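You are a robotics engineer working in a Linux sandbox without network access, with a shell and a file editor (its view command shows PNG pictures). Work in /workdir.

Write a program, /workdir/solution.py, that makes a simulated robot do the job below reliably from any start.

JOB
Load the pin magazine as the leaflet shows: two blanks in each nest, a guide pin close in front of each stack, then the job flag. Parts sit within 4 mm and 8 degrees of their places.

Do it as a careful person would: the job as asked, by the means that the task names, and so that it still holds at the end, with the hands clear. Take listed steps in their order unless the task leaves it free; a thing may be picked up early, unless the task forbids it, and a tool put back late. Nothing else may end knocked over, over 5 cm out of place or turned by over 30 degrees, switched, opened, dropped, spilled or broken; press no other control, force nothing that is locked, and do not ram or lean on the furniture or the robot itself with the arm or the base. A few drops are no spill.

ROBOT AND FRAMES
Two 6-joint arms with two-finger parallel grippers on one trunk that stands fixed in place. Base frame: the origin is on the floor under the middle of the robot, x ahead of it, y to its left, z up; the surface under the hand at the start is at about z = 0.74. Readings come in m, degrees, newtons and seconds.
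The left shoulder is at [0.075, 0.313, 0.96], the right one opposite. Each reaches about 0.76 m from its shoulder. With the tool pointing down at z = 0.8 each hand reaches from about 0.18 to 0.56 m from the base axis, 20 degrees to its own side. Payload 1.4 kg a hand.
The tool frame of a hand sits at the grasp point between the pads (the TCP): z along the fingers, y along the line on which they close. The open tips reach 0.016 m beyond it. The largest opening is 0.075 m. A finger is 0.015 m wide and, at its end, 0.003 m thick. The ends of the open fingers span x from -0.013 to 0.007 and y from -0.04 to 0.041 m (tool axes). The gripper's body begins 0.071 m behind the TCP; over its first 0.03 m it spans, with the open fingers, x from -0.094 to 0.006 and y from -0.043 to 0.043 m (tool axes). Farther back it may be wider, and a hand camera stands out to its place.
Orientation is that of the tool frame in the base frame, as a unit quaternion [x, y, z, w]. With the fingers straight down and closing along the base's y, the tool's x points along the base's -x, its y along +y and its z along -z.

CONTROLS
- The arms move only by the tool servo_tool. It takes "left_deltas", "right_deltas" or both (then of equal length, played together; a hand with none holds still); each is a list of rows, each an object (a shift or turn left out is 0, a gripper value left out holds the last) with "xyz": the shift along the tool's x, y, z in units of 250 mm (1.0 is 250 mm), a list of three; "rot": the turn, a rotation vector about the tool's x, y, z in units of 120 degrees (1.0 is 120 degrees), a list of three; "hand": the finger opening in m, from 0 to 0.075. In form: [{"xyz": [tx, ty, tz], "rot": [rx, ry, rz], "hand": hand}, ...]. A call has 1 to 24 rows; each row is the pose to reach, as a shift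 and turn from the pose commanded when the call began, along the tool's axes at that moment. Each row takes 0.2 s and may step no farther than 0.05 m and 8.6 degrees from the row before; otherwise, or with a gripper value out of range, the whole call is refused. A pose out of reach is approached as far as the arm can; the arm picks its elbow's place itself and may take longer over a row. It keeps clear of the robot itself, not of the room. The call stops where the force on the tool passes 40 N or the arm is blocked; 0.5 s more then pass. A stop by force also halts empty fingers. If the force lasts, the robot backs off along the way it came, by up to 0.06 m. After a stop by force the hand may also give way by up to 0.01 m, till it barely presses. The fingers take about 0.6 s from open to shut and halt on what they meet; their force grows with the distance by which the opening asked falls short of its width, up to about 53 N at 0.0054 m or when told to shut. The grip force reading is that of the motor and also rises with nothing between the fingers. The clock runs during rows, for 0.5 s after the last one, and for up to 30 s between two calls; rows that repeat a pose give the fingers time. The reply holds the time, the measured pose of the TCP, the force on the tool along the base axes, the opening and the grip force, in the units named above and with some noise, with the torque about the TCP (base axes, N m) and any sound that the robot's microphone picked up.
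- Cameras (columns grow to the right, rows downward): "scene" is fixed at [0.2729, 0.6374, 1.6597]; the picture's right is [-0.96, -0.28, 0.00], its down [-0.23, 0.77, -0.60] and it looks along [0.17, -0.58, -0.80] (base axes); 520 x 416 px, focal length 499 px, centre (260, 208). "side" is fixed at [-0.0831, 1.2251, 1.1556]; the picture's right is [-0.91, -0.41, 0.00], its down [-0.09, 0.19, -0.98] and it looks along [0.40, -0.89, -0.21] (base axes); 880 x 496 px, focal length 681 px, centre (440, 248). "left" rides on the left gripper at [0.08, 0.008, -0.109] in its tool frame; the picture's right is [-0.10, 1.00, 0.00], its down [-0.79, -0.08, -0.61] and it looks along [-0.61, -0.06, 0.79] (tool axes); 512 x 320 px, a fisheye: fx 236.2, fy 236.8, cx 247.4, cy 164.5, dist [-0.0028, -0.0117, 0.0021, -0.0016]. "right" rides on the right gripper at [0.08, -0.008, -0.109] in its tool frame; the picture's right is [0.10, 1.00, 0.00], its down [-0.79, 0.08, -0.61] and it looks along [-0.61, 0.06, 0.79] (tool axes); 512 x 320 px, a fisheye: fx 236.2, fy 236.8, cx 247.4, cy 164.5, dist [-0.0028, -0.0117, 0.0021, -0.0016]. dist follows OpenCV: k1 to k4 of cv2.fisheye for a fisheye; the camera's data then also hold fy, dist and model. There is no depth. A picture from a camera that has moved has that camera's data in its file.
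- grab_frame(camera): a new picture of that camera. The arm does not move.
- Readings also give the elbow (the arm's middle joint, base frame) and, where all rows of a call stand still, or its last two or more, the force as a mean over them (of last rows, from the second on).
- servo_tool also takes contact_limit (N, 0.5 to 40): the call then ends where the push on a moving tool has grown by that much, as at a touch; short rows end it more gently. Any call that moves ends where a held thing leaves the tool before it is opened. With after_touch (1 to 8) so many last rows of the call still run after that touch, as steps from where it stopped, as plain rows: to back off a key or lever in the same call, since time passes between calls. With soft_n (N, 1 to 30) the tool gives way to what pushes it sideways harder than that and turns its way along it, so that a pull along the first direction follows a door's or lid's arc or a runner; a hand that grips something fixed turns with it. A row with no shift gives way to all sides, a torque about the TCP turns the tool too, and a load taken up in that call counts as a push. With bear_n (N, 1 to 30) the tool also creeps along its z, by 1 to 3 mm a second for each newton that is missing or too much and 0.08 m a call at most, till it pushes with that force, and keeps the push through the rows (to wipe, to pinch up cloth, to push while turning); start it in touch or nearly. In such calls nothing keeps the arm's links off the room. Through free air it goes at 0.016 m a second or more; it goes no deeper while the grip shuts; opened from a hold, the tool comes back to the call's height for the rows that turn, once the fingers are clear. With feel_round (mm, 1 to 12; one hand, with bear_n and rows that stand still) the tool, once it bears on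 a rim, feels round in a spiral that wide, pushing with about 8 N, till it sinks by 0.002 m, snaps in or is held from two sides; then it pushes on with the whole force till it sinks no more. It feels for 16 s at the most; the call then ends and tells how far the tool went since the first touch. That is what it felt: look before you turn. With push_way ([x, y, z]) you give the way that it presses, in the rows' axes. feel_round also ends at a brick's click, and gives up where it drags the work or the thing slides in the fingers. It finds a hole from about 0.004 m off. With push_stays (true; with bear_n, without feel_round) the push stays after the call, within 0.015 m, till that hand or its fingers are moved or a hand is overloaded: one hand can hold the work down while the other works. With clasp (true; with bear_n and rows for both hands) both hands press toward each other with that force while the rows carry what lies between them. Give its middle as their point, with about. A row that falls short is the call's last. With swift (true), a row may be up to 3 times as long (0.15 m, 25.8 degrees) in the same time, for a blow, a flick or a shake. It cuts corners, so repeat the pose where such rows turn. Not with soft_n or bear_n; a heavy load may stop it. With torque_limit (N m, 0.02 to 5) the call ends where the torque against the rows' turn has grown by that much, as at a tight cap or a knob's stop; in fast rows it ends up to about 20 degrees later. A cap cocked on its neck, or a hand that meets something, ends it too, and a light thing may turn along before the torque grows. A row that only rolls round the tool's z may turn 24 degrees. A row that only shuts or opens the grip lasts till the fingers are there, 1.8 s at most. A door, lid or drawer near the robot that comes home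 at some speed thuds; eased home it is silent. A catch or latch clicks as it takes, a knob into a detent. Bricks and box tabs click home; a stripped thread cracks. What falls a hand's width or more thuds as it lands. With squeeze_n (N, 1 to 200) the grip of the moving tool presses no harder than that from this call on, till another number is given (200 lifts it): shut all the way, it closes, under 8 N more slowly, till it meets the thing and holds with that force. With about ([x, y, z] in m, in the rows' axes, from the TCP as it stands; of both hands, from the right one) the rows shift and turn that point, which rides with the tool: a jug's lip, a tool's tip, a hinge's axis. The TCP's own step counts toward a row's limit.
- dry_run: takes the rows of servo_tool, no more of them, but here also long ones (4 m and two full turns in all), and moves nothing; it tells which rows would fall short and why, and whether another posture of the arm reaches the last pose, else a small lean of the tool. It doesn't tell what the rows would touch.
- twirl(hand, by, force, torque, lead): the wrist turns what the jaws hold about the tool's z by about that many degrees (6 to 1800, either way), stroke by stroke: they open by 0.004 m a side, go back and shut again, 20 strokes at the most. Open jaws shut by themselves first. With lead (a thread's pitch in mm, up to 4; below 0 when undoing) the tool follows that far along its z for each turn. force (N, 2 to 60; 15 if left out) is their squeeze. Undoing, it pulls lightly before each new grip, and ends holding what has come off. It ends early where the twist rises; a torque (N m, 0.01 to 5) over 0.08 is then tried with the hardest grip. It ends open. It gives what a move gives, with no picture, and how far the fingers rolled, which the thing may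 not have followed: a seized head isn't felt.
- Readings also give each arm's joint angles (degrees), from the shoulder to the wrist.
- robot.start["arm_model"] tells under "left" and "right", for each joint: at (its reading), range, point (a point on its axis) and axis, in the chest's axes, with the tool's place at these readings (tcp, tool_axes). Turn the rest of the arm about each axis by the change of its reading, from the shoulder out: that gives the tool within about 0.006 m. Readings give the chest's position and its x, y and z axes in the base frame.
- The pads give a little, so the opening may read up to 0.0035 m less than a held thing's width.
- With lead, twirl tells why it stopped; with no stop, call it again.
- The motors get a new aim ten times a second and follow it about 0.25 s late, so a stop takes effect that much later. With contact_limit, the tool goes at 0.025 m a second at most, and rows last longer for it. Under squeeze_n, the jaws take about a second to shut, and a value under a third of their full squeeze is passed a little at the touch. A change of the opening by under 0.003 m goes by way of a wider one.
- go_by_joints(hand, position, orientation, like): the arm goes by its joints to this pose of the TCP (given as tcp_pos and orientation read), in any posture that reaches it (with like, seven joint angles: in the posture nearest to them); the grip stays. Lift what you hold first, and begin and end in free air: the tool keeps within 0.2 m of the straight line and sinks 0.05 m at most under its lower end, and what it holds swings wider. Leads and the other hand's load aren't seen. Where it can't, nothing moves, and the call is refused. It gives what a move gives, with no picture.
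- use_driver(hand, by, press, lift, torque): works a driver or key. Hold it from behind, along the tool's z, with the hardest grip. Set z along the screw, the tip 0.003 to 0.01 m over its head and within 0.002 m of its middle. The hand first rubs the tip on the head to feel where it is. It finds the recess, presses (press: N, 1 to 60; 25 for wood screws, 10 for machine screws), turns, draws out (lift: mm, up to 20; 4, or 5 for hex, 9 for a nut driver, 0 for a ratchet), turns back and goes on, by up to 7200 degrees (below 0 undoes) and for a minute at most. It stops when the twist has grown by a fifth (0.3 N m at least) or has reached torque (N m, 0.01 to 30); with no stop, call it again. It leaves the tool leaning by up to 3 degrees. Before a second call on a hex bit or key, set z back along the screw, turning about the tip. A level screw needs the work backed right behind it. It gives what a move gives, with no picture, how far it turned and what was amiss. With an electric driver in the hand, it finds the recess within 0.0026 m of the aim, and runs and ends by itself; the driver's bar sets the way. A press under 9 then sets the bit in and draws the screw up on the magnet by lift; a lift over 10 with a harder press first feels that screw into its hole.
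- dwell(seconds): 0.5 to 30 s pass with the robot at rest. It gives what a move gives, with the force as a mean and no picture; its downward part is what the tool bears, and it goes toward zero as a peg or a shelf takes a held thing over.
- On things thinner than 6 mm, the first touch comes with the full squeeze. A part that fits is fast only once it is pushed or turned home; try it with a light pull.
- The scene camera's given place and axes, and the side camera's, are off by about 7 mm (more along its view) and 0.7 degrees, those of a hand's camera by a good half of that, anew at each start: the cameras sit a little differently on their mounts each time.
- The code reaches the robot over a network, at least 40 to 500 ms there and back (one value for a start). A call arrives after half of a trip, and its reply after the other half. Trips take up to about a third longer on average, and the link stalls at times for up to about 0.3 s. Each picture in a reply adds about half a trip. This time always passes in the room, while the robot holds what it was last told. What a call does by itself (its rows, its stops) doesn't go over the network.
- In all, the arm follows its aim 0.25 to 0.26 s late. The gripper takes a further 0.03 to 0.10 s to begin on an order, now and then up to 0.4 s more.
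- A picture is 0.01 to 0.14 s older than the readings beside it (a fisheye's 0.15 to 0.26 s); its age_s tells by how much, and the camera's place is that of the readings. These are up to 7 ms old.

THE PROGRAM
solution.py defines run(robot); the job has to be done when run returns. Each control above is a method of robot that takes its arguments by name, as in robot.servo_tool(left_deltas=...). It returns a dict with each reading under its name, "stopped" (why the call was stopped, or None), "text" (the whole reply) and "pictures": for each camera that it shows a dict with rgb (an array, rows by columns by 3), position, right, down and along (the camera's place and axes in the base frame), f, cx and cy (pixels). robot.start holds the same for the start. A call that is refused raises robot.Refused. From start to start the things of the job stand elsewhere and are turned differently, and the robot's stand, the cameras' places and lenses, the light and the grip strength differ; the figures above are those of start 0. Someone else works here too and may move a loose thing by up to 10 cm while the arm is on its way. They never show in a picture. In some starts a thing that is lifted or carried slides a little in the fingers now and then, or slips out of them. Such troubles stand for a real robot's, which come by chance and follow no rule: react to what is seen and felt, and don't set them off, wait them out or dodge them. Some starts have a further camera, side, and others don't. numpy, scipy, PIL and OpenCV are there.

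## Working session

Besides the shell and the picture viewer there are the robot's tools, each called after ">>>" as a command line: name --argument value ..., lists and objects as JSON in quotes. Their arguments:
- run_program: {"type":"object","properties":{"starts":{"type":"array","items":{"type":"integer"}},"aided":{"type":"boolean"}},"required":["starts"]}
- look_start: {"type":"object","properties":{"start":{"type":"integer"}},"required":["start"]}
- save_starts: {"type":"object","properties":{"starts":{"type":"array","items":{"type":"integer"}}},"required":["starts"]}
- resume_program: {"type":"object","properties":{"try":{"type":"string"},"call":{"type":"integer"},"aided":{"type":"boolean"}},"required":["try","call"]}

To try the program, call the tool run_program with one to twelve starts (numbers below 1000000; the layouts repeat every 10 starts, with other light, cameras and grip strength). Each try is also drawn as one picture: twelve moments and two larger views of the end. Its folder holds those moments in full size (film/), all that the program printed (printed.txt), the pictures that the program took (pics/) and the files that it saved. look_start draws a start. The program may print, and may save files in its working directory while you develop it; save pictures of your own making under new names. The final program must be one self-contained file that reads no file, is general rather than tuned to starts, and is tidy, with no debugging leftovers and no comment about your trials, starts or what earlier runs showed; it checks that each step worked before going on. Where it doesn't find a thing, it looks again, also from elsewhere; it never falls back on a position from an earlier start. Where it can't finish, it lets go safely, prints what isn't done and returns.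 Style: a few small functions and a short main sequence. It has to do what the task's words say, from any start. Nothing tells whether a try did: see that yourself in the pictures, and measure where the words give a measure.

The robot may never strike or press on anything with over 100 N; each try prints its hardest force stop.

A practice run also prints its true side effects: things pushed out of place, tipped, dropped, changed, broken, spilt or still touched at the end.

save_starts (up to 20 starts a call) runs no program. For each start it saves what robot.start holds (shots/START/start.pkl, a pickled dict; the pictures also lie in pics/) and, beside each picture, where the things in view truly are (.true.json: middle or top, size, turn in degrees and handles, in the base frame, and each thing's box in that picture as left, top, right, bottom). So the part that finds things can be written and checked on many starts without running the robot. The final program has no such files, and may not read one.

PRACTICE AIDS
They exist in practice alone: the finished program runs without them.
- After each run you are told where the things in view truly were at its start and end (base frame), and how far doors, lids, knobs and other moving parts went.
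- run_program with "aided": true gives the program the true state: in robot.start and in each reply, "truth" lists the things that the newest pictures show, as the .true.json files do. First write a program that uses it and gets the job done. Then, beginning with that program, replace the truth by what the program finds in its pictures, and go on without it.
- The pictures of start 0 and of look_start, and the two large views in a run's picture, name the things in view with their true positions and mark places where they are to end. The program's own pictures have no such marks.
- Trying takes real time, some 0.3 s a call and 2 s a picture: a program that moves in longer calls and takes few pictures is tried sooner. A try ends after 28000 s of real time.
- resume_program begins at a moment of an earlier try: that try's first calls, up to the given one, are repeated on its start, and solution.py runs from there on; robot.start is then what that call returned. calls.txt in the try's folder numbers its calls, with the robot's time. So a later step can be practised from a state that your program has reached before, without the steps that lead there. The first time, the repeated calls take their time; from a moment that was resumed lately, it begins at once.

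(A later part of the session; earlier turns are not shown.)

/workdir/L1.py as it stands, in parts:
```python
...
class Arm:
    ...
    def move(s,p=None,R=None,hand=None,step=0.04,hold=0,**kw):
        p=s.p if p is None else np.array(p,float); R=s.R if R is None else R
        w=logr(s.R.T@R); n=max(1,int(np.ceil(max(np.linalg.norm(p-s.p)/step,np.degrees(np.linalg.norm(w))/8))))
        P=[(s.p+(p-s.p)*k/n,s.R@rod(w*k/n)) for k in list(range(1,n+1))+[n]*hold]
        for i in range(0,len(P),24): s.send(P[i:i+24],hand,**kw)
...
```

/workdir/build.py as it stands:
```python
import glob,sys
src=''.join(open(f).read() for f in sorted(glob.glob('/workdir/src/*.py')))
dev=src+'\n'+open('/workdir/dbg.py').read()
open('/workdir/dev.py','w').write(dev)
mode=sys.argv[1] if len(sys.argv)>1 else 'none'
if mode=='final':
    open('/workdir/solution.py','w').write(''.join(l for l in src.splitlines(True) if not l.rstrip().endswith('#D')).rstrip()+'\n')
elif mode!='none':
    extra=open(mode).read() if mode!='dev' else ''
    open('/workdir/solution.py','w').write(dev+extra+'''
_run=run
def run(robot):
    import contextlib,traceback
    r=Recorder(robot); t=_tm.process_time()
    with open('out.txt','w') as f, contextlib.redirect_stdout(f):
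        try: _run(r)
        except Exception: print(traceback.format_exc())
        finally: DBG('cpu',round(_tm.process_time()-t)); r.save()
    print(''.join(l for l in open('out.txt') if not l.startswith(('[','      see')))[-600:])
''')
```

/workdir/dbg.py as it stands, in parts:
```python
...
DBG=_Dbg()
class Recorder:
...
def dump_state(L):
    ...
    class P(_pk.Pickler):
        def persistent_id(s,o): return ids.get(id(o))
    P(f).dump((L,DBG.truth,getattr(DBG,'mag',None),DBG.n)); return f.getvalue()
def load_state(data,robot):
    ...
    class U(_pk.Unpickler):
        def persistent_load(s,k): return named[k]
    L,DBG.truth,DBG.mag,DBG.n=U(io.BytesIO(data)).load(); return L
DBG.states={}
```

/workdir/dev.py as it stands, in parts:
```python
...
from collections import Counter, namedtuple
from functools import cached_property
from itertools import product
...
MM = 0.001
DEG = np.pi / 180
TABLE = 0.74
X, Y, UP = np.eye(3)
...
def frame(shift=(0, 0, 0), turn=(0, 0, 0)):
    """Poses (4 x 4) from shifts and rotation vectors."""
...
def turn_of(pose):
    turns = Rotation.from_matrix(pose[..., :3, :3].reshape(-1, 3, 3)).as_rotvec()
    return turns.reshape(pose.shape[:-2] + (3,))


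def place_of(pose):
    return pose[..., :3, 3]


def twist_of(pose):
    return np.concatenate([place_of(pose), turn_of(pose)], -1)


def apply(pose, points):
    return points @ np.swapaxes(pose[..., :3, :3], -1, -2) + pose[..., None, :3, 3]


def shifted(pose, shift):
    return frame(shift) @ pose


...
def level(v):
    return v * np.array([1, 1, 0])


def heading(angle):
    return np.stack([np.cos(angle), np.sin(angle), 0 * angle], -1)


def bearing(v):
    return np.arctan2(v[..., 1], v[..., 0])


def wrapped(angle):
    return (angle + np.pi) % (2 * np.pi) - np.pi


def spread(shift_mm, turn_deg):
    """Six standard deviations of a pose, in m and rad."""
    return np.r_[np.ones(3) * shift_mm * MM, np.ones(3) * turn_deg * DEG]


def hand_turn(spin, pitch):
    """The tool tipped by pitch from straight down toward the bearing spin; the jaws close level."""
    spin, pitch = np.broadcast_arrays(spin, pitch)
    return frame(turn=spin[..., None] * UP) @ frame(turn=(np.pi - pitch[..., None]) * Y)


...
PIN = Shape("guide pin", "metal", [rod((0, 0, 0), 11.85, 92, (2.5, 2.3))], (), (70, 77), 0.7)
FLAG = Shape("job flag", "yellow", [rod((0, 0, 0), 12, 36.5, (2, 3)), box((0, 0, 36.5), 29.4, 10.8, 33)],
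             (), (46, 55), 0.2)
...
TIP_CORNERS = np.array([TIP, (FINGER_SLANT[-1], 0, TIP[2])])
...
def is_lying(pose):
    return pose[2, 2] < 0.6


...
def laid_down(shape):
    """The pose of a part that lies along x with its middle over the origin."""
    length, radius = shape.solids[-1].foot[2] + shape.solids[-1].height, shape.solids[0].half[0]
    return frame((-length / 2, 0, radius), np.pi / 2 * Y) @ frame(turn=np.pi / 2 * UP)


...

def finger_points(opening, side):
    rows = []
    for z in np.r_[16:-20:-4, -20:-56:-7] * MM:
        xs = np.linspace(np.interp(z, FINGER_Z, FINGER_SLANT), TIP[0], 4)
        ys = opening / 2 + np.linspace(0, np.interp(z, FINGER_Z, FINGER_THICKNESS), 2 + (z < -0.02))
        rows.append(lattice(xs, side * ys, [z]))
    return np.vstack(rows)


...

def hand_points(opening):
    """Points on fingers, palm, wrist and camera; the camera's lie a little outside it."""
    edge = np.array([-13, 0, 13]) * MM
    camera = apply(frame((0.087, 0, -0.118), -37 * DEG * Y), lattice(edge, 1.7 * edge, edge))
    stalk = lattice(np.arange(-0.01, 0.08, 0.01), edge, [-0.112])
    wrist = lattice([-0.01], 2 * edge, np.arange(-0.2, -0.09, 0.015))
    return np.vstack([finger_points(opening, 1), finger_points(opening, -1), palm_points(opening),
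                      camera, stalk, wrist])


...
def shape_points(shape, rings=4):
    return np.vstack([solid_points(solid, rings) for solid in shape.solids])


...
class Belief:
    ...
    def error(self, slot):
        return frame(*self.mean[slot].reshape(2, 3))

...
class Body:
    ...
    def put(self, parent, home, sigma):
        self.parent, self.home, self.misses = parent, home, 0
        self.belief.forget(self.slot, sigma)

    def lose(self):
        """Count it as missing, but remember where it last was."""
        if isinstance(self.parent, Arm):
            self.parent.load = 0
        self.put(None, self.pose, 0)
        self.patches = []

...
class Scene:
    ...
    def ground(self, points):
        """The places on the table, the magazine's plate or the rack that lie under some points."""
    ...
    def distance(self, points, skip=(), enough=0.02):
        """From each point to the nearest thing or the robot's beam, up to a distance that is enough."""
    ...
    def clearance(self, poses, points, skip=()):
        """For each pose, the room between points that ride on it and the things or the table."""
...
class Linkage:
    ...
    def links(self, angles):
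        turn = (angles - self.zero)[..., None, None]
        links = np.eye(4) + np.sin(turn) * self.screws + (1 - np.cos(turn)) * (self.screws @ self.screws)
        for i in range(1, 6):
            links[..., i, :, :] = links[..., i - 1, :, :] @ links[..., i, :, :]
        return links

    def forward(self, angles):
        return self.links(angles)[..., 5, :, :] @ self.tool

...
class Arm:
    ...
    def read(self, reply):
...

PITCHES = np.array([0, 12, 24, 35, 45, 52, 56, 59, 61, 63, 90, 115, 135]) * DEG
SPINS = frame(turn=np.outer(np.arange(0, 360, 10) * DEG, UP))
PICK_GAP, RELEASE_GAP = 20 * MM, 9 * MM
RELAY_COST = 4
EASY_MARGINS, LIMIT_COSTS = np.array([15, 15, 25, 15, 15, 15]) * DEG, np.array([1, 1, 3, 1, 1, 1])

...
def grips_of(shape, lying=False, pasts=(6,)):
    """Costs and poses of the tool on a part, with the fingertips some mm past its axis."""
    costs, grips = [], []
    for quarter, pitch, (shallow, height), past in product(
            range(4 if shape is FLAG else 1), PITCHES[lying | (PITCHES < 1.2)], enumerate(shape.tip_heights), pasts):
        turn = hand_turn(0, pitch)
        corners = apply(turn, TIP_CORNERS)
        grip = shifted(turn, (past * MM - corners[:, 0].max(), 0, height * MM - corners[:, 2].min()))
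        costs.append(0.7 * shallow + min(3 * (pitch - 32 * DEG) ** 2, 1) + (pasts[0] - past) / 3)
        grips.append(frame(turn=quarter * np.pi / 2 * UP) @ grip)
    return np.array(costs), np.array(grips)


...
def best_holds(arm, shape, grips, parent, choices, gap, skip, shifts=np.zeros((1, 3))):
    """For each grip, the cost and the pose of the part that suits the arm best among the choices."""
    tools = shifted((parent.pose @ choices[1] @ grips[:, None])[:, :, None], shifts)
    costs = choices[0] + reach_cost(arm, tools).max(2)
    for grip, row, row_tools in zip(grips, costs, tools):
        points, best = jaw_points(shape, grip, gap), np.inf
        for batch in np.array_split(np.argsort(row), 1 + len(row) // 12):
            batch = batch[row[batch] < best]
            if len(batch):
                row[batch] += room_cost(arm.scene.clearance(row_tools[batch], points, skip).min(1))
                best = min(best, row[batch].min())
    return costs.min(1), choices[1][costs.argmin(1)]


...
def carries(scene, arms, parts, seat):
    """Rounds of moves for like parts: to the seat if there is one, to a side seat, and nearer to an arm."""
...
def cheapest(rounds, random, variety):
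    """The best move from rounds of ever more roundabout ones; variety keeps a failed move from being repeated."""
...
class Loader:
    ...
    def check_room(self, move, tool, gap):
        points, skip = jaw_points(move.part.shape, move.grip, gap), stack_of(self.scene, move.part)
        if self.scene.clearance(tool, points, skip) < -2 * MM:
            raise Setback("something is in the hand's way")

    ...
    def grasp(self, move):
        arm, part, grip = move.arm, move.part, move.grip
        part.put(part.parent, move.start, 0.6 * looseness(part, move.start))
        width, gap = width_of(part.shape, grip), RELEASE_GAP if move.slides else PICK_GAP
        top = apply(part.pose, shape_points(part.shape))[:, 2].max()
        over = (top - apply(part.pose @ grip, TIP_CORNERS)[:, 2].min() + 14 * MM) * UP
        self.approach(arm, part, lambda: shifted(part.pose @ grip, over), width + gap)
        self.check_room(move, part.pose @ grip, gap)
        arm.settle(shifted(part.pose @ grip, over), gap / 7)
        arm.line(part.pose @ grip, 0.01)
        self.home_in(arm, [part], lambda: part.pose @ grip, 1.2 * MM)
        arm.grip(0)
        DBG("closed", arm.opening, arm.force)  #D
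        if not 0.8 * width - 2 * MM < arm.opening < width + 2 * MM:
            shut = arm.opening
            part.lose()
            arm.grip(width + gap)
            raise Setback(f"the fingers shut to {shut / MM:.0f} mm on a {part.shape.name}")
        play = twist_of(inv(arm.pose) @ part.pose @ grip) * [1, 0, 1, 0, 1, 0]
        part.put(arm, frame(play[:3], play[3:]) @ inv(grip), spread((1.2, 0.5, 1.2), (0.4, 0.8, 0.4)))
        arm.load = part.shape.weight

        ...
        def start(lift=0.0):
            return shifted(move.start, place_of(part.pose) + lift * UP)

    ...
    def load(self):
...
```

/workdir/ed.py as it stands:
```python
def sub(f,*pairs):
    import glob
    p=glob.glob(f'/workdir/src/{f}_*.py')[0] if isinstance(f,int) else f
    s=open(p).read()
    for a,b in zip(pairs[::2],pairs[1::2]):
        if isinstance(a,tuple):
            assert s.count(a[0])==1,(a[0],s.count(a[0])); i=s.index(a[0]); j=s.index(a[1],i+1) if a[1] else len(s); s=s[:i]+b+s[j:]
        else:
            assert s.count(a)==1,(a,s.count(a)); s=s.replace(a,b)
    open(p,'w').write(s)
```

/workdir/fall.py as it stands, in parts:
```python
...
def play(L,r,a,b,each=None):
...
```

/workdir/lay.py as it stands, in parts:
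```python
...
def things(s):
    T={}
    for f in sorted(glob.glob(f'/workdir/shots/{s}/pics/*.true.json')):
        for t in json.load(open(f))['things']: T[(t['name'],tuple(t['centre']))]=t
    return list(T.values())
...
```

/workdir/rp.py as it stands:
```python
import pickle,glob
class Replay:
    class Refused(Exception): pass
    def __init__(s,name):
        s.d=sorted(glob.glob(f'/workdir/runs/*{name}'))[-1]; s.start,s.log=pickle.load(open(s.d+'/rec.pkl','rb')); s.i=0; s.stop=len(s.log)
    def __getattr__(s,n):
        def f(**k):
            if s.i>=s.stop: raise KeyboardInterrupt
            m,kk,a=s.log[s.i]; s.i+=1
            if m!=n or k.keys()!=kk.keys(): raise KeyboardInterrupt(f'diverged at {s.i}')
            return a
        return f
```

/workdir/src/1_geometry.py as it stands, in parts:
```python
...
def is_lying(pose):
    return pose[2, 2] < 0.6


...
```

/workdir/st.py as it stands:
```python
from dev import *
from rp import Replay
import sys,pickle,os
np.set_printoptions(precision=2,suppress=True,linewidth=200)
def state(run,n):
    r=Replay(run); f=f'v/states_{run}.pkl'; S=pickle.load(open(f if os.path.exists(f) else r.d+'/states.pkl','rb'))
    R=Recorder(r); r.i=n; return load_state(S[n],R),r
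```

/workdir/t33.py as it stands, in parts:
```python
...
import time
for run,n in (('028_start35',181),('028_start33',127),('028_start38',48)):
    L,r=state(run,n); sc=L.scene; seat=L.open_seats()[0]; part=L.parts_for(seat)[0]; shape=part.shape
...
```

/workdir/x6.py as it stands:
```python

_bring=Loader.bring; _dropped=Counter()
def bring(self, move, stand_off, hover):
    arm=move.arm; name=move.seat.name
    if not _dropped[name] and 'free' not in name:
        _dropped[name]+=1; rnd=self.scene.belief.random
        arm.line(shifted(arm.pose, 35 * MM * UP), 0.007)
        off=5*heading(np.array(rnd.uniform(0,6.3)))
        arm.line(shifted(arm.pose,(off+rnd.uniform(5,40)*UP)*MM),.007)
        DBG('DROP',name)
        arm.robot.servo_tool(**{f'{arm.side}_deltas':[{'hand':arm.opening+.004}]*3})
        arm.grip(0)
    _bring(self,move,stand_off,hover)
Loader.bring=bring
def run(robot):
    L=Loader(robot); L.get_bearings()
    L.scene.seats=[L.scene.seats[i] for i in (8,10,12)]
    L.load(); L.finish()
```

```bash
cd /workdir && export OMP_NUM_THREADS=1 OPENBLAS_NUM_THREADS=1 && cp -r src src_v5 && python - <<'E'
from ed import sub
sub('/workdir/dbg.py',"""        def persistent_id(s,o): return ids.get(id(o))
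""","""        def persistent_id(s,o): return 'patch' if isinstance(o,Patch) else ids.get(id(o))
""","""        def persistent_load(s,k): return named[k]
    L,DBG.truth,DBG.mag,DBG.n=U(io.BytesIO(data)).load(); return L""","""        def persistent_load(s,k): return named.get(k)
    L,DBG.truth,DBG.mag,DBG.n=U(io.BytesIO(data)).load()
    for b in L.scene.things: b.patches=[]
    return L""")
sub(1,"from functools import cached_property","from functools import cached_property, lru_cache",
"def finger_points(opening, side):","@lru_cache\ndef finger_points(opening, side):",
"def hand_points(opening):","@lru_cache\ndef hand_points(opening):")
sub(4,("PITCHES = ","SPINS = "),"""PITCHES, LYING_PITCHES = (0, 12, 24, 35, 45, 52, 56, 59, 61, 63), (35, 45, 56, 59, 63, 75, 90, 105, 120, 135, 145)
""",
"""RELAY_COST = 4
""","""BRUSH = 3 * MM  # round a lying part the open fingertips may brush the ground
RELAY_COST = 4
""",
("    costs, grips = [], []\n    for quarter","    return np.array(costs), np.array(grips)"),
"""    rolls = (0,) if shape is not FLAG else (-20, 0, 20, 160, 180, 200) if lying else (0, 90, 180, 270)
    heights = shape.tip_heights + (55, 40) * (lying and shape is PIN)
    costs, grips = [], []
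    for roll, pitch, (shallow, height), past in product(
            rolls, np.array(LYING_PITCHES if lying else PITCHES) * DEG, enumerate(heights), pasts):
        turn = hand_turn(0, pitch)
        corners = apply(turn, TIP_CORNERS)
        grip = shifted(turn, (past * MM - corners[:, 0].max(), 0, height * MM - corners[:, 2].min()))
        askew = 2 * bool(roll % 90)
        costs.append(0.7 * shallow + min(3 * (pitch - 32 * DEG) ** 2, 1) + (pasts[0] - past) / 3 + askew)
        grips.append(frame(turn=roll * DEG * UP) @ grip)
""",
"""    tools = shifted((parent.pose @ choices[1] @ grips[:, None])[:, :, None], shifts)
""","""    shifts = shifts + BRUSH * is_lying(choices[1][0]) * UP
    tools = shifted((parent.pose @ choices[1] @ grips[:, None])[:, :, None], shifts)
""")
sub(5,"""        if self.scene.clearance(tool, points, skip) < -2 * MM:""","""        if self.scene.clearance(tool, points, skip) < -2 * MM - BRUSH * is_lying(move.start):""")
E
python build.py none; cat > t34.py <<'E'
"planner on random fallen parts"
from st import *
import time
DBG.quiet=True
rnd=np.random.default_rng(int(sys.argv[1])); ok=0
for k in range(int(sys.argv[2])):
    run,n=[('028_start35',26),('028_start33',26),('028_start38',28)][k%3]
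    L,r=state(run,n); sc=L.scene; flag=k%2; seat=sc.seats[12 if flag else 11]; part=sc.things[14 if flag else 10+rnd.integers(4)]
    spare=[b for b in sc.things[2:] if b is not part]
    for s in sc.seats[:12 if flag else 11]:
        b=next(b for b in spare if b.shape is s.shape); spare.remove(b); b.put(sc.magazine,s.pose,0)
    part.lose()
    while True:
        yaw=rnd.uniform(0,6.3); c=level(place_of(part.pose))+heading(np.array(yaw))*rnd.uniform(.03,.13)
        pts=apply(laid_down(part.shape),shape_points(part.shape,12))
        P=frame(c,(yaw+rnd.normal(0,.5))*UP)@frame(turn=np.outer(np.arange(-35,36)*DEG,Y)); cl=apply(P,pts); z=-(cl-sc.ground(cl))[...,2].min(1)
        pose=shifted(P[z.argmin()],z.min()*UP)@laid_down(part.shape)
        if sc.distance(apply(pose,shape_points(part.shape,12))).min()>-.001: break
    part.put(sc.table,pose,0); o=f"{part.shape.name[:2]} r={norm(c-L.arms[0].linkage.base):.2f} yaw={wrapped(bearing(pose[:3,2])-bearing(c-L.arms[0].linkage.base))/DEG:.0f} z={z.min()-TABLE:.3f} tilt={np.degrees(np.arccos(pose[2,2])):.0f}:"
    for step in range(4):
        t=time.time(); m=cheapest(carries(sc,L.arms,[part],seat),rnd,0)
        if not m: o+=' NONE'; break
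        o+=f" [{m.arm.side[0]} {m.seat.name[-6:]} c{m.cost:.0f} p{np.degrees(np.arccos(-m.grip[2,2])):.0f} b{np.degrees(np.arcsin((part.parent.pose@m.start@m.grip)[2,1])):.0f} h{apply(m.grip,TIP_CORNERS)[:,2].min()*1e3:.0f} {time.time()-t:.0f}s]"
        part.put(m.seat.parent,m.seat.pose,0)
        if m.seat is seat: ok+=1; break
    print(o,flush=True)
print(ok)
E
(timeout 550 python t34.py 1 18 > v/o1.txt &); timeout 550 python t34.py 0 18; sleep 3; cat v/o1.txt
```

```text
Traceback (most recent call last):
  File "/workdir/t34.py", line 8, in <module>
    L,r=state(run,n); sc=L.scene; flag=k%2; seat=sc.seats[12 if flag else 11]; part=sc.things[14 if flag else 10+rnd.integers(4)]
                                                 ~~~~~~~~^^^^^^^^^^^^^^^^^^^^
IndexError: list index out of range
Traceback (most recent call last):
  File "/workdir/t34.py", line 8, in <module>
    L,r=state(run,n); sc=L.scene; flag=k%2; seat=sc.seats[12 if flag else 11]; part=sc.things[14 if flag else 10+rnd.integers(4)]
                                                 ~~~~~~~~^^^^^^^^^^^^^^^^^^^^
IndexError: list index out of range
```

```bash
cd /workdir && export OMP_NUM_THREADS=1 OPENBLAS_NUM_THREADS=1 && sed -i 's/sc=L.scene; flag=k%2;/sc=L.scene; sc.seats=seats_of(sc.magazine); flag=k%2;/' t34.py; (timeout 550 python t34.py 1 18 > v/o1.txt &); timeout 550 python t34.py 0 18; sleep 3; cat v/o1.txt
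```

```text
gu r=0.50 yaw=80 z=0.019 tilt=114: [l nest 3 c2 p56 b0 h77 1s]
jo r=0.54 yaw=-24 z=0.016 tilt=118: NONE
gu r=0.44 yaw=-115 z=0.000 tilt=90: [l nest 3 c2 p56 b-0 h70 1s]
jo r=0.48 yaw=122 z=0.026 tilt=90: NONE
gu r=0.58 yaw=-2 z=0.015 tilt=109: [l e spot c8 p135 b-0 h70 10s] [r nest 3 c2 p59 b0 h70 1s]
jo r=0.41 yaw=167 z=0.000 tilt=90: NONE
gu r=0.44 yaw=146 z=0.026 tilt=90: [l e spot c8 p135 b0 h70 10s] [r nest 3 c2 p56 b0 h70 1s]
jo r=0.38 yaw=-167 z=0.000 tilt=90: NONE
gu r=0.58 yaw=-24 z=0.000 tilt=90: [l e spot c9 p135 b-0 h70 10s] [l nest 3 c2 p56 b-0 h70 1s]
jo r=0.42 yaw=-125 z=0.014 tilt=115: NONE
gu r=0.60 yaw=33 z=0.013 tilt=106: [l e spot c9 p135 b-10 h70 11s] [r nest 3 c2 p59 b0 h70 1s]
jo r=0.57 yaw=-93 z=0.000 tilt=90: NONE
gu r=0.48 yaw=40 z=0.000 tilt=90: [l e spot c8 p120 b-0 h70 11s] [r nest 3 c2 p56 b0 h70 1s]
jo r=0.47 yaw=-138 z=0.026 tilt=95: NONE
gu r=0.45 yaw=147 z=0.013 tilt=106: [l nest 3 c2 p75 b0 h70 1s]
jo r=0.55 yaw=-44 z=0.000 tilt=90: NONE
gu r=0.46 yaw=62 z=0.000 tilt=90: [l nest 3 c6 p75 b-10 h77 10s]
jo r=0.59 yaw=-46 z=0.013 tilt=112: NONE
9
gu r=0.43 yaw=77 z=0.021 tilt=116: [l nest 3 c2 p45 b0 h77 1s]
jo r=0.60 yaw=31 z=0.000 tilt=90: NONE
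gu r=0.56 yaw=24 z=0.026 tilt=90: [l e spot c8 p135 b-0 h70 10s] [l nest 3 c2 p56 b-0 h70 1s]
jo r=0.54 yaw=-19 z=0.016 tilt=118: NONE
gu r=0.43 yaw=-117 z=0.014 tilt=108: [l nest 3 c3 p56 b0 h77 0s]
jo r=0.57 yaw=-60 z=0.025 tilt=92: NONE
gu r=0.42 yaw=76 z=0.018 tilt=113: [l nest 3 c2 p45 b0 h77 1s]
jo r=0.54 yaw=-23 z=0.018 tilt=122: NONE
gu r=0.55 yaw=107 z=0.020 tilt=116: [l nest 3 c4 p75 b9 h70 1s]
jo r=0.54 yaw=-72 z=0.000 tilt=90: NONE
gu r=0.48 yaw=-122 z=0.026 tilt=90: [l nest 3 c2 p45 b-0 h77 1s]
jo r=0.46 yaw=-107 z=0.015 tilt=116: NONE
gu r=0.32 yaw=-132 z=0.000 tilt=90: [l nest 3 c3 p56 b-0 h77 1s]
jo r=0.57 yaw=27 z=0.000 tilt=90: NONE
gu r=0.48 yaw=-158 z=0.026 tilt=90: [l e spot c8 p105 b0 h70 11s] [l nest 3 c2 p56 b0 h70 1s]
jo r=0.52 yaw=-89 z=0.000 tilt=90: NONE
gu r=0.54 yaw=7 z=0.016 tilt=110: [l e spot c8 p135 b-0 h70 10s] [r nest 3 c2 p59 b0 h70 1s]
jo r=0.64 yaw=-44 z=0.000 tilt=90: NONE
9
```

```bash
cd /workdir && export OMP_NUM_THREADS=1 OPENBLAS_NUM_THREADS=1 && sed -i 's/(-20, 0, 20, 160, 180, 200) if lying/(-110, -90, -70, 70, 90, 110) if lying/' src/4_plan.py && python build.py none && sed -i 's/flag=k%2;/flag=int(sys.argv[3]);/' t34.py; (timeout 550 python t34.py 1 9 1 > v/o1.txt &); timeout 550 python t34.py 0 9 1; sleep 3; cat v/o1.txt
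```

```text
jo r=0.37 yaw=-172 z=0.000 tilt=90: NONETraceback (most recent call last):
  File "/workdir/t34.py", line 21, in <module>
    t=time.time(); m=cheapest(carries(sc,L.arms,[part],seat),rnd,0)
                     ~~~~~~~~^^^^^^^^^^^^^^^^^^^^^^^^^^^^^^^^^^^^^^
  File "/workdir/dev.py", line 1343, in cheapest
    for moves in rounds:
                 ^^^^^^
  File "/workdir/dev.py", line 1308, in carries
    costs, grips = grips_of(shape, lying, (3.5,) if lying and not is_blank(shape) else (6,))
                   ~~~~~~~~^^^^^^^^^^^^^^^^^^^^^^^^^^^^^^^^^^^^^^^^^^^^^^^^^^^^^^^^^^^^^^^^^
  File "/workdir/dev.py", line 1177, in grips_of
    heights = shape.tip_heights + (55, 40) * (lying and shape is PIN)
                                  ~~~~~~~~~^~~~~~~~~~~~~~~~~~~~~~~~~~
TypeError: can't multiply sequence by non-int of type 'numpy.bool'
```

```bash
cd /workdir && export OMP_NUM_THREADS=1 OPENBLAS_NUM_THREADS=1 && sed -i 's/    return pose\[2, 2\] < 0.6/    return bool(pose[2, 2] < 0.6)/' src/1_geometry.py && python build.py none; (timeout 550 python t34.py 1 9 1 > v/o1.txt &); timeout 550 python t34.py 0 9 1; sleep 3; cat v/o1.txt
```

```text
jo r=0.46 yaw=-113 z=0.019 tilt=124: [l e spot c20 p120 b0 h55 37s] [r e hole c10 p56 b0 h46 30s] [l b flag c2 p24 b0 h46 0s]
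jo r=0.57 yaw=-0 z=0.011 tilt=109: [l e spot c19 p135 b0 h46 32s] [r e hole c13 p56 b0 h46 32s] [l b flag c2 p12 b0 h46 0s]
jo r=0.56 yaw=-94 z=0.000 tilt=90: NONE
jo r=0.38 yaw=-140 z=0.000 tilt=90: NONE
jo r=0.57 yaw=9 z=0.000 tilt=90: [l e spot c19 p135 b0 h46 30s] [r e hole c13 p56 b0 h46 29s] [l b flag c2 p12 b0 h46 0s]
jo r=0.55 yaw=-83 z=0.002 tilt=95: NONE
jo r=0.54 yaw=3 z=0.015 tilt=116: [l e spot c20 p145 b0 h46 28s] [r e hole c10 p56 b0 h46 31s] [l b flag c2 p24 b0 h46 0s]
jo r=0.47 yaw=126 z=0.026 tilt=90: [l b flag c3 p45 b0 h55 0s]
jo r=0.51 yaw=-151 z=0.026 tilt=92: NONE
5
jo r=0.37 yaw=-172 z=0.000 tilt=90: NONE
jo r=0.55 yaw=-17 z=0.000 tilt=90: [l e spot c19 p120 b0 h46 30s] [r e hole c13 p56 b0 h46 32s] [l b flag c2 p12 b0 h46 0s]
jo r=0.53 yaw=111 z=0.026 tilt=90: [l e hole c8 p45 b0 h46 33s] [l b flag c1 p24 b0 h46 0s]
jo r=0.48 yaw=-111 z=0.000 tilt=90: [l e spot c21 p105 b0 h46 36s] [r e hole c10 p56 b0 h46 33s] [l b flag c2 p24 b0 h46 0s]
jo r=0.57 yaw=-66 z=0.000 tilt=90: [l e spot c21 p135 b0 h46 31s] [r e hole c13 p56 b0 h46 30s] [l b flag c2 p12 b0 h46 0s]
jo r=0.50 yaw=-125 z=0.016 tilt=119: [l e spot c20 p90 b0 h46 30s] [l e hole c8 p56 b0 h46 27s] [l b flag c1 p24 b0 h46 0s]
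jo r=0.43 yaw=134 z=0.026 tilt=90: NONE
jo r=0.45 yaw=-174 z=0.025 tilt=92: NONE
```

```bash
cd /workdir && export OMP_NUM_THREADS=1 OPENBLAS_NUM_THREADS=1 && python - <<'E'
from ed import sub
sub(4,("    rolls = (0,) if shape","        corners = apply(turn"),
"""    rolls = (0,) if shape is not FLAG else (-90, 90) if lying else (0, 90, 180, 270)
    flips = (0, 180) if lying and shape is FLAG else (0,)
    heights = shape.tip_heights + (55, 40) * (lying and shape is PIN)
    costs, grips = [], []
    for roll, flip, pitch, (shallow, height), past in product(
            rolls, flips, np.array(LYING_PITCHES if lying else PITCHES) * DEG, enumerate(heights), pasts):
        turn = hand_turn(0, pitch) @ frame(turn=flip * DEG * UP)
""","""        askew = 2 * bool(roll % 90)
""","",""" / 3 + askew)""",""" / 3)""")
E
python build.py none; (timeout 550 python t34.py 1 9 1 > v/o1.txt &); timeout 550 python -m cProfile -s tottime t34.py 0 9 1 | head -24 | cut -c1-150; sleep 3; cat v/o1.txt
```

```text
jo r=0.46 yaw=-113 z=0.019 tilt=124: [l e spot c20 p120 b0 h55 44s] [l e hole c18 p75 b0 h55 33s] [l b flag c1 p12 b0 h46 0s]
jo r=0.52 yaw=60 z=0.026 tilt=90: [l e spot c19 p120 b0 h46 28s] [l e hole c14 p75 b0 h55 27s] [l b flag c0 p24 b0 h46 0s]
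jo r=0.49 yaw=92 z=0.026 tilt=90: [l e hole c9 p63 b0 h46 26s] [r b flag c1 p12 b0 h46 0s]
jo r=0.44 yaw=127 z=0.026 tilt=90: [l e hole c7 p35 b-0 h46 27s] [l b flag c1 p24 b0 h46 0s]
jo r=0.50 yaw=100 z=0.026 tilt=90: [l b flag c2 p45 b0 h55 0s]
jo r=0.52 yaw=92 z=0.026 tilt=90: [l e spot c22 p90 b0 h46 30s] [r e hole c9 p35 b-0 h46 29s] [r b flag c1 p12 b0 h46 1s]
jo r=0.54 yaw=-43 z=0.000 tilt=90: [l e spot c19 p120 b0 h46 26s] [l e hole c18 p75 b0 h55 25s] [l b flag c1 p12 b0 h46 0s]
jo r=0.55 yaw=-98 z=0.000 tilt=90: [l e hole c10 p56 b-0 h46 26s] [l b flag c1 p12 b0 h46 0s]
jo r=0.54 yaw=133 z=0.026 tilt=90: [l e hole c17 p35 b-0 h46 26s] [l b flag c0 p35 b0 h46 0s]
9
         291368302 function calls (286678810 primitive calls) in 352.727 seconds

   Ordered by: internal time

   ncalls  tottime  percall  cumtime  percall filename:lineno(function)
  7247636   61.601    0.000  101.377    0.000 dev.py:29(frame)
   182363   41.194    0.000  314.604    0.002 dev.py:879(distance)
  4058533   35.779    0.000   44.794    0.000 dev.py:212(solid_distance)
  7232355   25.736    0.000  149.889    0.000 dev.py:374(local)
  7232355   16.437    0.000  120.339    0.000 dev.py:336(error)
  2620574   15.382    0.000   19.945    0.000 dev.py:53(apply)
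  2418638   14.865    0.000   33.886    0.000 _linalg.py:557(inv)
  7249629   10.944    0.000   23.419    0.000 _stride_tricks_impl.py:481(broadcast_arrays)
  7249629    9.003    0.000   10.007    0.000 _stride_tricks_impl.py:413(_broadcast_shape)
jo r=0.37 yaw=-172 z=0.000 tilt=90: [l e hole c8 p56 b-0 h46 30s] [l b flag c0 p24 b0 h46 0s]
jo r=0.48 yaw=77 z=0.025 tilt=92: [l e hole c14 p75 b0 h55 24s] [l b flag c0 p24 b0 h46 0s]
jo r=0.65 yaw=-54 z=0.000 tilt=90: NONE
jo r=0.45 yaw=-77 z=0.000 tilt=90: [l e spot c19 p105 b0 h46 18s] [l e hole c18 p75 b0 h55 18s] [l b flag c1 p12 b0 h46 0s]
jo r=0.43 yaw=-157 z=0.000 tilt=90: [l e hole c7 p45 b-0 h46 18s] [l b flag c1 p12 b0 h46 0s]
jo r=0.62 yaw=-45 z=0.000 tilt=90: [l e spot c23 p135 b0 h46 18s] [r e hole c9 p35 b-0 h46 17s] [r b flag c1 p12 b0 h46 0s]
jo r=0.46 yaw=-143 z=0.026 tilt=90: [l e hole c7 p35 b-0 h46 17s] [l b flag c1 p24 b0 h46 0s]
jo r=0.45 yaw=-175 z=0.026 tilt=92: [l e hole c7 p45 b-0 h46 19s] [l b flag c1 p12 b0 h46 0s]
jo r=0.53 yaw=-137 z=0.018 tilt=122: [l e spot c20 p75 b-0 h55 20s] [r e hole c9 p35 b-0 h46 20s] [r b flag c1 p12 b0 h46 0s]
8
```

```bash
cd /workdir && export OMP_NUM_THREADS=1 OPENBLAS_NUM_THREADS=1 && python - <<'E'
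from ed import sub
sub(1,"""def twist_of(pose):
    return np.concatenate([place_of(pose), turn_of(pose)], -1)
""","""def twist_of(pose):
    return np.concatenate([place_of(pose), turn_of(pose)], -1)


@lru_cache
def pose_of(*twist):
    return frame(twist[:3], twist[3:])
""")
sub(2,"        return frame(*self.mean[slot].reshape(2, 3))","        return pose_of(*self.mean[slot])")
sub(5,"""        play = twist_of(inv(arm.pose) @ part.pose @ grip) * [1, 0, 1, 0, 1, 0]
        part.put(arm, frame(play[:3], play[3:]) @ inv(grip), spread((1.2, 0.5, 1.2), (0.4, 0.8, 0.4)))""",
"""        play = pose_of(*twist_of(inv(arm.pose) @ part.pose @ grip) * [1, 0, 1, 0, 1, 0])
        part.put(arm, play @ inv(grip), (1 + is_lying(part.pose)) * spread((1.2, 0.5, 1.2), (0.4, 0.8, 0.4)))""")
sub('/workdir/x6.py',"off=5*","off=4*","arm.opening+.004","arm.opening+.006","(8,10,12)","(8,12)")
E
python build.py x6.py
```

```text
(no output)
```

>>> run_program --starts '[33,36,37,38]' --aided true

```text
start 33: the program ran to its end; ended at 595 s after 231 calls; force stops 0; side effects: none; picture: runs/029_start33/film.png
truly, at the start (base frame, m): pin magazine middle [0.53, 0.138, 0.789], turned -8.0 degrees; large blank middle [0.42, 0.013, 0.756], turned -98.0 degrees; large blank middle [0.67, -0.292, 0.756], turned -72.0 degrees; small blank middle [0.437, -0.08, 0.756], turned 37.0 degrees; small blank middle [0.719, -0.105, 0.756], turned -70.0 degrees; small blank middle [0.639, -0.06, 0.756], turned -24.0 degrees; small blank middle [0.486, -0.289, 0.756], turned 41.0 degrees; large blank middle [0.705, -0.209, 0.756], turned 21.0 degrees; large blank middle [0.525, -0.116, 0.756], turned 17.0 degrees; guide pin middle [0.5, 0.541, 0.792], turned -102.0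 degrees; guide pin middle [0.49, 0.497, 0.792], turned -102.0 degrees; guide pin middle [0.481, 0.453, 0.792], turned -102.0 degrees; guide pin middle [0.549, 0.53, 0.792], turned -102.0 degrees; job flag middle [0.53, 0.442, 0.781], turned -102.0 degrees; pin rack middle [0.515, 0.492, 0.753], turned -102.0 degrees
truly, at the end (base frame, m): pin magazine middle [0.53, 0.138, 0.789], turned -8.0 degrees; large blank middle [0.42, 0.013, 0.756], turned -98.0 degrees; large blank middle [0.67, -0.292, 0.756], turned -72.0 degrees; small blank middle [0.437, -0.08, 0.756], turned 37.0 degrees; small blank middle [0.719, -0.105, 0.756], turned -70.0 degrees; small blank middle [0.639, -0.06, 0.756], turned -24.0 degrees; small blank middle [0.486, -0.289, 0.756], turned 41.0 degrees; large blank middle [0.705, -0.209, 0.756], turned 21.0 degrees; large blank middle [0.525, -0.116, 0.756], turned 17.0 degrees; guide pin middle [0.5, 0.541, 0.792], turned -102.0 degrees; guide pin middle [0.49, 0.497, 0.792], turned -102.0 degrees; guide pin middle [0.481, 0.453, 0.792], turned -102.0 degrees; guide pin middle [0.399, 0.135, 0.792], turned -4.0 degrees; job flag middle [0.291, 0.006, 0.746], turned -44.0 degrees
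 the fingers.
Setback: the job flag is no longer between the fingers.
Setback: the job flag is no longer between the fingers.
Setback: the left arm stopped: out of reach.
Setback: the left arm stopped: out of reach.
Setback: the left arm stopped: out of reach.
Setback: the left arm stopped: out of reach.
Setback: the left arm stopped: out of reach.
Setback: the left arm stopped: out of reach.
Setback: the left arm stopped: out of reach.
Setback: the left arm stopped: out of reach.
Setback: the left arm stopped: out of reach.
Setback: the left arm stopped: out of reach.
Not done: the job flag.

start 36: the program ran to its end; ended at 1340 s after 951 calls; force stops 0; side effects: none; picture: runs/029_start36/film.png
truly, at the start (base frame, m): pin magazine middle [0.498, 0.033, 0.789], turned -108.0 degrees; large blank middle [0.392, -0.203, 0.756], turned -80.0 degrees; large blank middle [0.696, -0.389, 0.756], turned -85.0 degrees; small blank middle [0.49, -0.256, 0.756], turned -63.0 degrees; small blank middle [0.648, -0.209, 0.756], turned -56.0 degrees; small blank middle [0.579, -0.198, 0.756], turned -77.0 degrees; small blank middle [0.378, -0.276, 0.756], turned 77.0 degrees; large blank middle [0.678, -0.304, 0.756], turned 27.0 degrees; large blank middle [0.589, -0.343, 0.756], turned 13.0 degrees; guide pin middle [0.52, 0.412, 0.792], turned -98.0 degrees; guide pin middle [0.514, 0.367, 0.792], turned -98.0 degrees; guide pin middle [0.507, 0.323, 0.792], turned -98.0 degrees; guide pin middle [0.57, 0.404, 0.792], turned -98.0 degrees; job flag middle [0.556, 0.315, 0.781], turned -98.0 degrees; pin rack middle [0.538, 0.364, 0.753], turned -98.0 degrees
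truly, at the end (base frame, m): pin magazine middle [0.498, 0.033, 0.789], turned -108.0 degrees; large blank middle [0.392, -0.203, 0.756], turned -80.0 degrees; large blank middle [0.696, -0.389, 0.756], turned -85.0 degrees; small blank middle [0.49, -0.256, 0.756], turned -63.0 degrees; small blank middle [0.648, -0.209, 0.756], turned -56.0 degrees; small blank middle [0.579, -0.198, 0.756], turned -77.0 degrees; small blank middle [0.378, -0.276, 0.756], turned 77.0 degrees; large blank middle [0.678, -0.304, 0.756], turned 27.0 degrees; large blank middle [0.589, -0.343, 0.756], turned 13.0 degrees; guide pin middle [0.52, 0.412, 0.792], turned -98.0 degrees; guide pin middle [0.514, 0.367, 0.792], turned -98.0 degrees; guide pin middle [0.507, 0.323, 0.792], turned -98.0 degrees; guide pin middle [0.518, 0.162, 0.792], turned -128.0 degrees; job flag middle [0.293, -0.007, 0.746], turned 142.0 degrees
 job flag does not go into its hole.
Setback: the job flag does not go into its hole.
Setback: the job flag does not go into its hole.
Setback: the job flag does not go into its hole.
Setback: the job flag does not go into its hole.
Setback: the job flag does not go into its hole.
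Setback: the job flag does not go into its hole.
Setback: the job flag does not go into its hole.
Setback: the job flag does not go into its hole.
Setback: the job flag does not go into its hole.
Setback: the job flag does not go into its hole.
Setback: the job flag does not go into its hole.
Not done: the job flag.

start 37: the program ran to its end; ended at 363 s after 176 calls; force stops 0; side effects: none; picture: runs/029_start37/film.png
truly, at the start (base frame, m): pin magazine middle [0.494, 0.183, 0.789], turned 7.0 degrees; large blank middle [0.671, -0.02, 0.756], turned -95.0 degrees; large blank middle [0.616, -0.286, 0.756], turned -92.0 degrees; small blank middle [0.462, -0.12, 0.756], turned 166.0 degrees; small blank middle [0.602, -0.006, 0.756], turned -84.0 degrees; small blank middle [0.677, -0.103, 0.756], turned -38.0 degrees; small blank middle [0.537, -0.278, 0.756], turned -20.0 degrees; large blank middle [0.732, -0.232, 0.756], turned 37.0 degrees; large blank middle [0.624, -0.194, 0.756], turned 30.0 degrees; guide pin middle [0.504, 0.473, 0.792], turned -119.0 degrees; guide pin middle [0.482, 0.434, 0.792], turned -119.0 degrees; guide pin middle [0.46, 0.395, 0.792], turned -119.0 degrees; guide pin middle [0.548, 0.449, 0.792], turned -119.0 degrees; job flag middle [0.504, 0.37, 0.781], turned -119.0 degrees; pin rack middle [0.504, 0.422, 0.753], turned -119.0 degrees
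truly, at the end (base frame, m): pin magazine middle [0.494, 0.183, 0.789], turned 7.0 degrees; large blank middle [0.671, -0.02, 0.756], turned -95.0 degrees; large blank middle [0.616, -0.286, 0.756], turned -92.0 degrees; small blank middle [0.462, -0.12, 0.756], turned 166.0 degrees; small blank middle [0.602, -0.006, 0.756], turned -84.0 degrees; small blank middle [0.677, -0.103, 0.756], turned -38.0 degrees; small blank middle [0.537, -0.278, 0.756], turned -20.0 degrees; large blank middle [0.732, -0.232, 0.756], turned 37.0 degrees; large blank middle [0.624, -0.194, 0.756], turned 30.0 degrees; guide pin middle [0.504, 0.473, 0.792], turned -119.0 degrees; guide pin middle [0.482, 0.434, 0.792], turned -119.0 degrees; guide pin middle [0.368, 0.146, 0.792], turned -117.0 degrees; guide pin middle [0.548, 0.449, 0.792], turned -119.0 degrees; job flag middle [0.498, 0.148, 0.781], turned -173.0 degrees
Setback: the guide pin is no longer between the fingers.
Setback: the guide pin is no longer between the fingers.
Setback: the job flag is no longer between the fingers.
Setback: the job flag is no longer between the fingers.
The magazine is loaded.

start 38: the program ran to its end; ended at 238 s after 72 calls; force stops 0; side effects: none; picture: runs/029_start38/film.png
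truly, at the start (base frame, m): pin magazine middle [0.495, -0.06, 0.789], turned -153.0 degrees; large blank middle [0.385, -0.257, 0.756], turned -102.0 degrees; large blank middle [0.565, -0.432, 0.756], turned -111.0 degrees; small blank middle [0.495, -0.276, 0.756], turned 64.0 degrees; small blank middle [0.66, -0.243, 0.756], turned -37.0 degrees; small blank middle [0.555, -0.257, 0.756], turned 7.0 degrees; small blank middle [0.391, -0.338, 0.756], turned 20.0 degrees; large blank middle [0.654, -0.352, 0.756], turned -9.0 degrees; large blank middle [0.572, -0.325, 0.756], turned 1.0 degrees; guide pin middle [0.567, 0.394, 0.792], turned -101.0 degrees; guide pin middle [0.558, 0.35, 0.792], turned -101.0 degrees; guide pin middle [0.549, 0.306, 0.792], turned -101.0 degrees; guide pin middle [0.616, 0.384, 0.792], turned -101.0 degrees; job flag middle [0.598, 0.296, 0.781], turned -101.0 degrees; pin rack middle [0.582, 0.345, 0.753], turned -101.0 degrees
truly, at the end (base frame, m): pin magazine middle [0.495, -0.06, 0.789], turned -153.0 degrees; large blank middle [0.385, -0.257, 0.756], turned -102.0 degrees; large blank middle [0.565, -0.432, 0.756], turned -111.0 degrees; small blank middle [0.495, -0.276, 0.756], turned 64.0 degrees; small blank middle [0.66, -0.243, 0.756], turned -37.0 degrees; small blank middle [0.555, -0.257, 0.756], turned 7.0 degrees; small blank middle [0.391, -0.338, 0.756], turned 20.0 degrees; large blank middle [0.654, -0.352, 0.756], turned -9.0 degrees; large blank middle [0.572, -0.325, 0.756], turned 1.0 degrees; guide pin middle [0.567, 0.394, 0.792], turned -101.0 degrees; guide pin middle [0.558, 0.35, 0.792], turned -101.0 degrees; guide pin middle [0.549, 0.306, 0.792], turned -101.0 degrees; guide pin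 middle [0.699, 0.345, 0.746], turned 153.0 degrees; job flag middle [0.598, 0.296, 0.781], turned -101.0 degrees

Setback: no grip brings a guide pin to its place.
Setback: no grip brings a guide pin to its place.
Setback: no grip brings a guide pin to its place.
Setback: no grip brings a guide pin to its place.
Setback: no grip brings a guide pin to its place.
Setback: no grip brings a guide pin to its place.
Setback: no grip brings a guide pin to its place.
Setback: no grip brings a guide pin to its place.
Setback: no grip brings a guide pin to its place.
Setback: no grip brings a guide pin to its place.
Setback: no grip brings a guide pin to its place.
Not done: the guide pin of nest 1, the job flag.
```

```bash
cd /workdir; cat > ev.sh <<'E'
#!/bin/bash
# ev.sh run [lines] [from]
grep -E "depth|SETB|MOVE|FOUND|LOST|DROP|closed|cpu|REPLY|Trace|Error" runs/$1/out.txt | awk -F'[][]' -v a=${3:-9} '$2+0>=a || $2==""' | sed -e 's/guide pin/pin/g; s/job flag/flag/g; s/ the / /g; s/work_on //; s/ off \[.*//; s/  */ /g' | cut -c1-130 | uniq -f1 | head -${2:-30}
E
chmod +x ev.sh; for s in 33 36 37 38; do echo == $s; ./ev.sh 029_start$s 34 | grep -v "no longer"; done
```

```text
== 33
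[26] MOVE pin of nest 1 left 0.0 pitch 35 spin -110 tip [-2.6 0. 70. ]
[38] closed 0.011 [ 1.4 -0.1 0.4]
[40] DROP pin of nest 1
[62] FOUND pin est [ 63.6 342.6 5.9] tilt 90.1 yaw -33 | est-true [ 2.4 1.8 -0.1] true tilt 90 yaw -34.0
[62] MOVE a free spot left 7.5 pitch 135 spin -135 tip [ 3.5 0. 70. ]
[71] closed 0.0109 [-1. -0.7 2.3]
[85] MOVE pin of nest 1 right 1.2 pitch 56 spin -30 tip [-2.4 0. 70. ]
[97] closed 0.011 [-0.3 -1. 1. ]
[110] depth -0.5 [-1.4 -1.8 -8.4]
[112] depth -0.5 [ -1.3 -1.4 -14.1]
[115] MOVE flag left 0.9 pitch 12 spin -90 tip [-0. -4.3 46. ]
[126] closed 0.0291 [-0.5 0. 3.4]
[128] DROP flag
[137] FOUND flag est [-10.8 230.8 8.8] tilt 84.9 yaw 76 | est-true [ 1.7 -1.7 2.8] true tilt 90 yaw 80.0
[137] MOVE a free spot left 14.0 pitch 120 spin -180 tip [ 0. -3.5 55. ]
[153] closed 0.0301 [-4.1 -1.4 4.7]
[168] MOVE flag left 5.7 pitch 63 spin -90 tip [-0. 1.3 46. ]
[173] REPLY {'left hand out of reach, approached as far as arm can': "row 2 (row 2: arm would meet robot's body; short by 0.017 m 
[173] SETBACK left arm stopped: out of reach
[173] MOVE flag left 5.8 pitch 63 spin -90 tip [-0. 1.3 46. ]
[179] REPLY {'left hand out of reach, approached as far as arm can': "row 2 (row 2: arm would meet robot's body; short by 0.005 m 
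[179] SETBACK left arm stopped: out of reach
[179] MOVE a free hole left 6.5 pitch 59 spin -180 tip [-0. 1.9 46. ]
[185] REPLY {'left hand out of reach, approached as far as arm can': "row 2 (row 2: arm would meet robot's body; short by 0.012 m 
[185] SETBACK left arm stopped: out of reach
[185] MOVE flag left 6.9 pitch 63 spin -90 tip [-0. 1.3 46. ]
[191] REPLY {'left hand out of reach, approached as far as arm can': "row 3 (row 3: arm would meet robot's body; short by 0.02 m a
[191] SETBACK left arm stopped: out of reach
[191] MOVE a free hole left 6.4 pitch 59 spin -180 tip [-0. 1.9 46. ]
[197] REPLY {'left hand out of reach, approached as far as arm can': "row 2 (row 2: arm would meet robot's body; short by 0.012 m 
== 36
[27] MOVE pin of nest 1 left 0.0 pitch 35 spin 0 tip [-2.6 0. 70. ]
[37] closed 0.0109 [ 0.1 -0.9 2.3]
[39] DROP pin of nest 1
[45] FOUND pin est [-376.3 -46. 52. ] tilt 0.4 yaw 9 | est-true [-0.6 1.5 -0. ] true tilt 0 yaw 9.0
[45] MOVE pin of nest 1 left 0.0 pitch 35 spin 0 tip [-2.6 0. 70. ]
[54] closed 0.0109 [-3.4 -0.5 0.6]
[69] depth -0.5 [-0.4 -0.2 -4. ]
[71] depth -0.5 [ -0.4 0.3 -10.6]
[74] MOVE flag left 0.1 pitch 24 spin -90 tip [-0. -3.6 46. ]
[82] closed 0.029 [-3.5 -0.4 1.8]
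[84] DROP flag
[93] FOUND flag est [-278.7 14. 21.3] tilt 117.2 yaw 174 | est-true [-0.8 0.2 0.3] true tilt 117 yaw -5.0
[93] MOVE a free spot left 19.0 pitch 135 spin -135 tip [ 0. -3.5 46. ]
[101] closed 0.0289 [-1. 0.5 2. ]
[116] MOVE flag right 13.4 pitch 45 spin 90 tip [ 0. -3.5 53.4]
[129] closed 0.0289 [ 1.6 0.1 -0.4]
[143] depth -0.5 [-0.8 0.9 0.6]
[152] depth -1.2 [-1.5 2.4 0.5]
[160] depth 0.2 [-1.6 1.2 0.8]
[169] depth -2 [-2.2 2. 0.6]
[185] depth 1 [-1. -0.2 0.8]
[194] depth -3 [-1.1 3. 0.5]
[196] SETBACK flag does not go into its hole
[197] MOVE a free hole right 5.6 pitch 35 spin 90 tip [-0.3 -0.8 51.2]
[211] depth -0.5 [ 2.2 -0.8 0.8]
[221] depth -1.2 [ 2.1 -2. 0.8]
[229] depth 0.2 [ 0.6 -0.6 0.7]
[240] depth -2 [ 2.1 -2.1 0.7]
[251] depth 1 [2.5 0.3 0.8]
[259] depth -3 [ 2.2 -4.2 0.6]
== 37
[26] MOVE pin of nest 1 left 0.0 pitch 35 spin -90 tip [-2.6 0. 70. ]
[36] closed 0.0108 [-0.4 0.8 2.3]
[38] DROP pin of nest 1
[44] FOUND pin est [ -9.1 214.3 52. ] tilt 0.4 yaw -126 | est-true [-1.1 0.8 -0. ] true tilt 0 yaw -119.0
[44] MOVE pin of nest 1 left 0.0 pitch 35 spin -90 tip [-2.6 0. 70. ]
[52] closed 0.011 [0.3 0.9 1.1]
[65] depth -0.5 [ 0.2 -0.1 -8. ]
[67] depth -0.5 [ 0.5 -0.3 -12.8]
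[70] MOVE flag left 1.9 pitch 0 spin -90 tip [-0. -4.5 46. ]
[75] LOST small blank
[78] closed 0.029 [1.8 0.1 2.1]
[80] DROP flag
[89] FOUND flag est [ 62.8 144.5 19.9] tilt 113.1 yaw 45 | est-true [-0.5 -1.8 -0.1] true tilt 115 yaw -133.0
[115] FOUND small blank est [ 148.3 -304.1 16. ] tilt 0.0 yaw -6 | est-true [ 1.5 2. -0. ] true tilt 0 yaw -45.0
[115] MOVE a free spot left 9.6 pitch 135 spin -180 tip [ 0. -3.5 46. ]
[124] closed 0.0288 [0.6 0.7 2.9]
[140] MOVE flag left 3.2 pitch 56 spin -90 tip [-0. 2.4 55. ]
[149] closed 0.029 [-2.1 1.2 1.4]
[161] depth -0.5 [-0.1 -0.1 -2.6]
[163] depth -0.5 [ -0.4 -1.3 -16.6]
[176] cpu 50
== 38
[28] MOVE pin of nest 1 left 0.2 pitch 45 spin 40 tip [-1.4 0. 70. ]
[38] closed 0.011 [-0.4 -0.1 1.2]
[40] DROP pin of nest 1
[49] FOUND pin est [-365.5 -268.2 5.9] tilt 90.0 yaw -54 | est-true [ 0.2 0.1 -0.1] true tilt 90 yaw 306.0
[51] SETBACK no grip brings a pin to its place
[72] cpu 122
```

```bash
cd /workdir && export OMP_NUM_THREADS=1; grep -E "^\[(13[1-9]|14[0-3]|152|169)\] look" runs/029_start36/out.txt | cut -c1-150; grep -m1 REPLY runs/029_start33/out.txt | cut -c1-400; python ov.py 029_start36 128,133,143,211,; cat > t35.py <<'E'
from st import *
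L,r=state('029_start33',168); a=L.arms[0]
for i in (171,172,178,184):
    rep=r.log[i][2]; a.read(rep); l=a.linkage.links(a.angles); print(i,a.angles/DEG,a.pose[:3,3],a.pose[:3,2],a.pose[:3,0]); print('   ',*apply(l,a.linkage.points[:,None])[2:,0])
print(apply(inv(a.linkage.forward(a.angles)),apply(l,a.linkage.points[:,None])[2:,0]))
E
python t35.py
```

```text
[133] look right est [  1.8 -36.3 161.9] tilt 9.3 yaw 180 | est-true [-0.1  5.1  0.9] true tilt 1 yaw 0.0 F [-1.4 -3.4 -1.2]
[135] look right est [  0.4 -44.6  74.3] tilt 0.5 yaw -180 | est-true [-0.1  5.7  0.3] true tilt 10 yaw 1.0 F [0.6 0.6 0.8]
[140] look right est [ -0.1 -35.5  62.4] tilt 0.4 yaw -180 | est-true [-0.7  5.3  0.4] true tilt 10 yaw 1.0 F [1.3 1.4 0.7]
[143] look right est [ -0.8 -34.3  59.4] tilt 0.4 yaw -180 | est-true [-0.2  5.8  0.4] true tilt 10 yaw 1.0 F [-3.1 -4.2  5.2]
[152] look right est [ -1.3 -32.9  59.2] tilt 0.5 yaw 180 | est-true [-0.   5.4  0.2] true tilt 10 yaw 1.0 F [-1.   0.3  5.1]
[169] look right est [ -1.9 -33.1  59.4] tilt 0.5 yaw -180 | est-true [-0.7  5.1  0.4] true tilt 10 yaw 1.0 F [-2.3 -2.9  4.5]
[173] REPLY {'left hand out of reach, approached as far as the arm can': "row 2 (row 2: the arm would meet the robot's body; short by 0.017 m and 0.0 degrees)"}Traceback (most recent call last):
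  File "/workdir/t35.py", line 4, in <module>
    rep=r.log[i][2]; a.read(rep); l=a.linkage.links(a.angles); print(i,a.angles/DEG,a.pose[:3,3],a.pose[:3,2],a.pose[:3,0]); print('   ',*apply(l,a.linkage.points[:,None])[2:,0])
                     ~~~~~~^^^^^
  File "/workdir/dev.py", line 1007, in read
    angles = np.array(reply[f"{self.side}_joint angles"])[JOINTS] * DEG
                      ~~~~~^^^^^^^^^^^^^^^^^^^^^^^^^^^^^
KeyError: 'left_joint angles'
```

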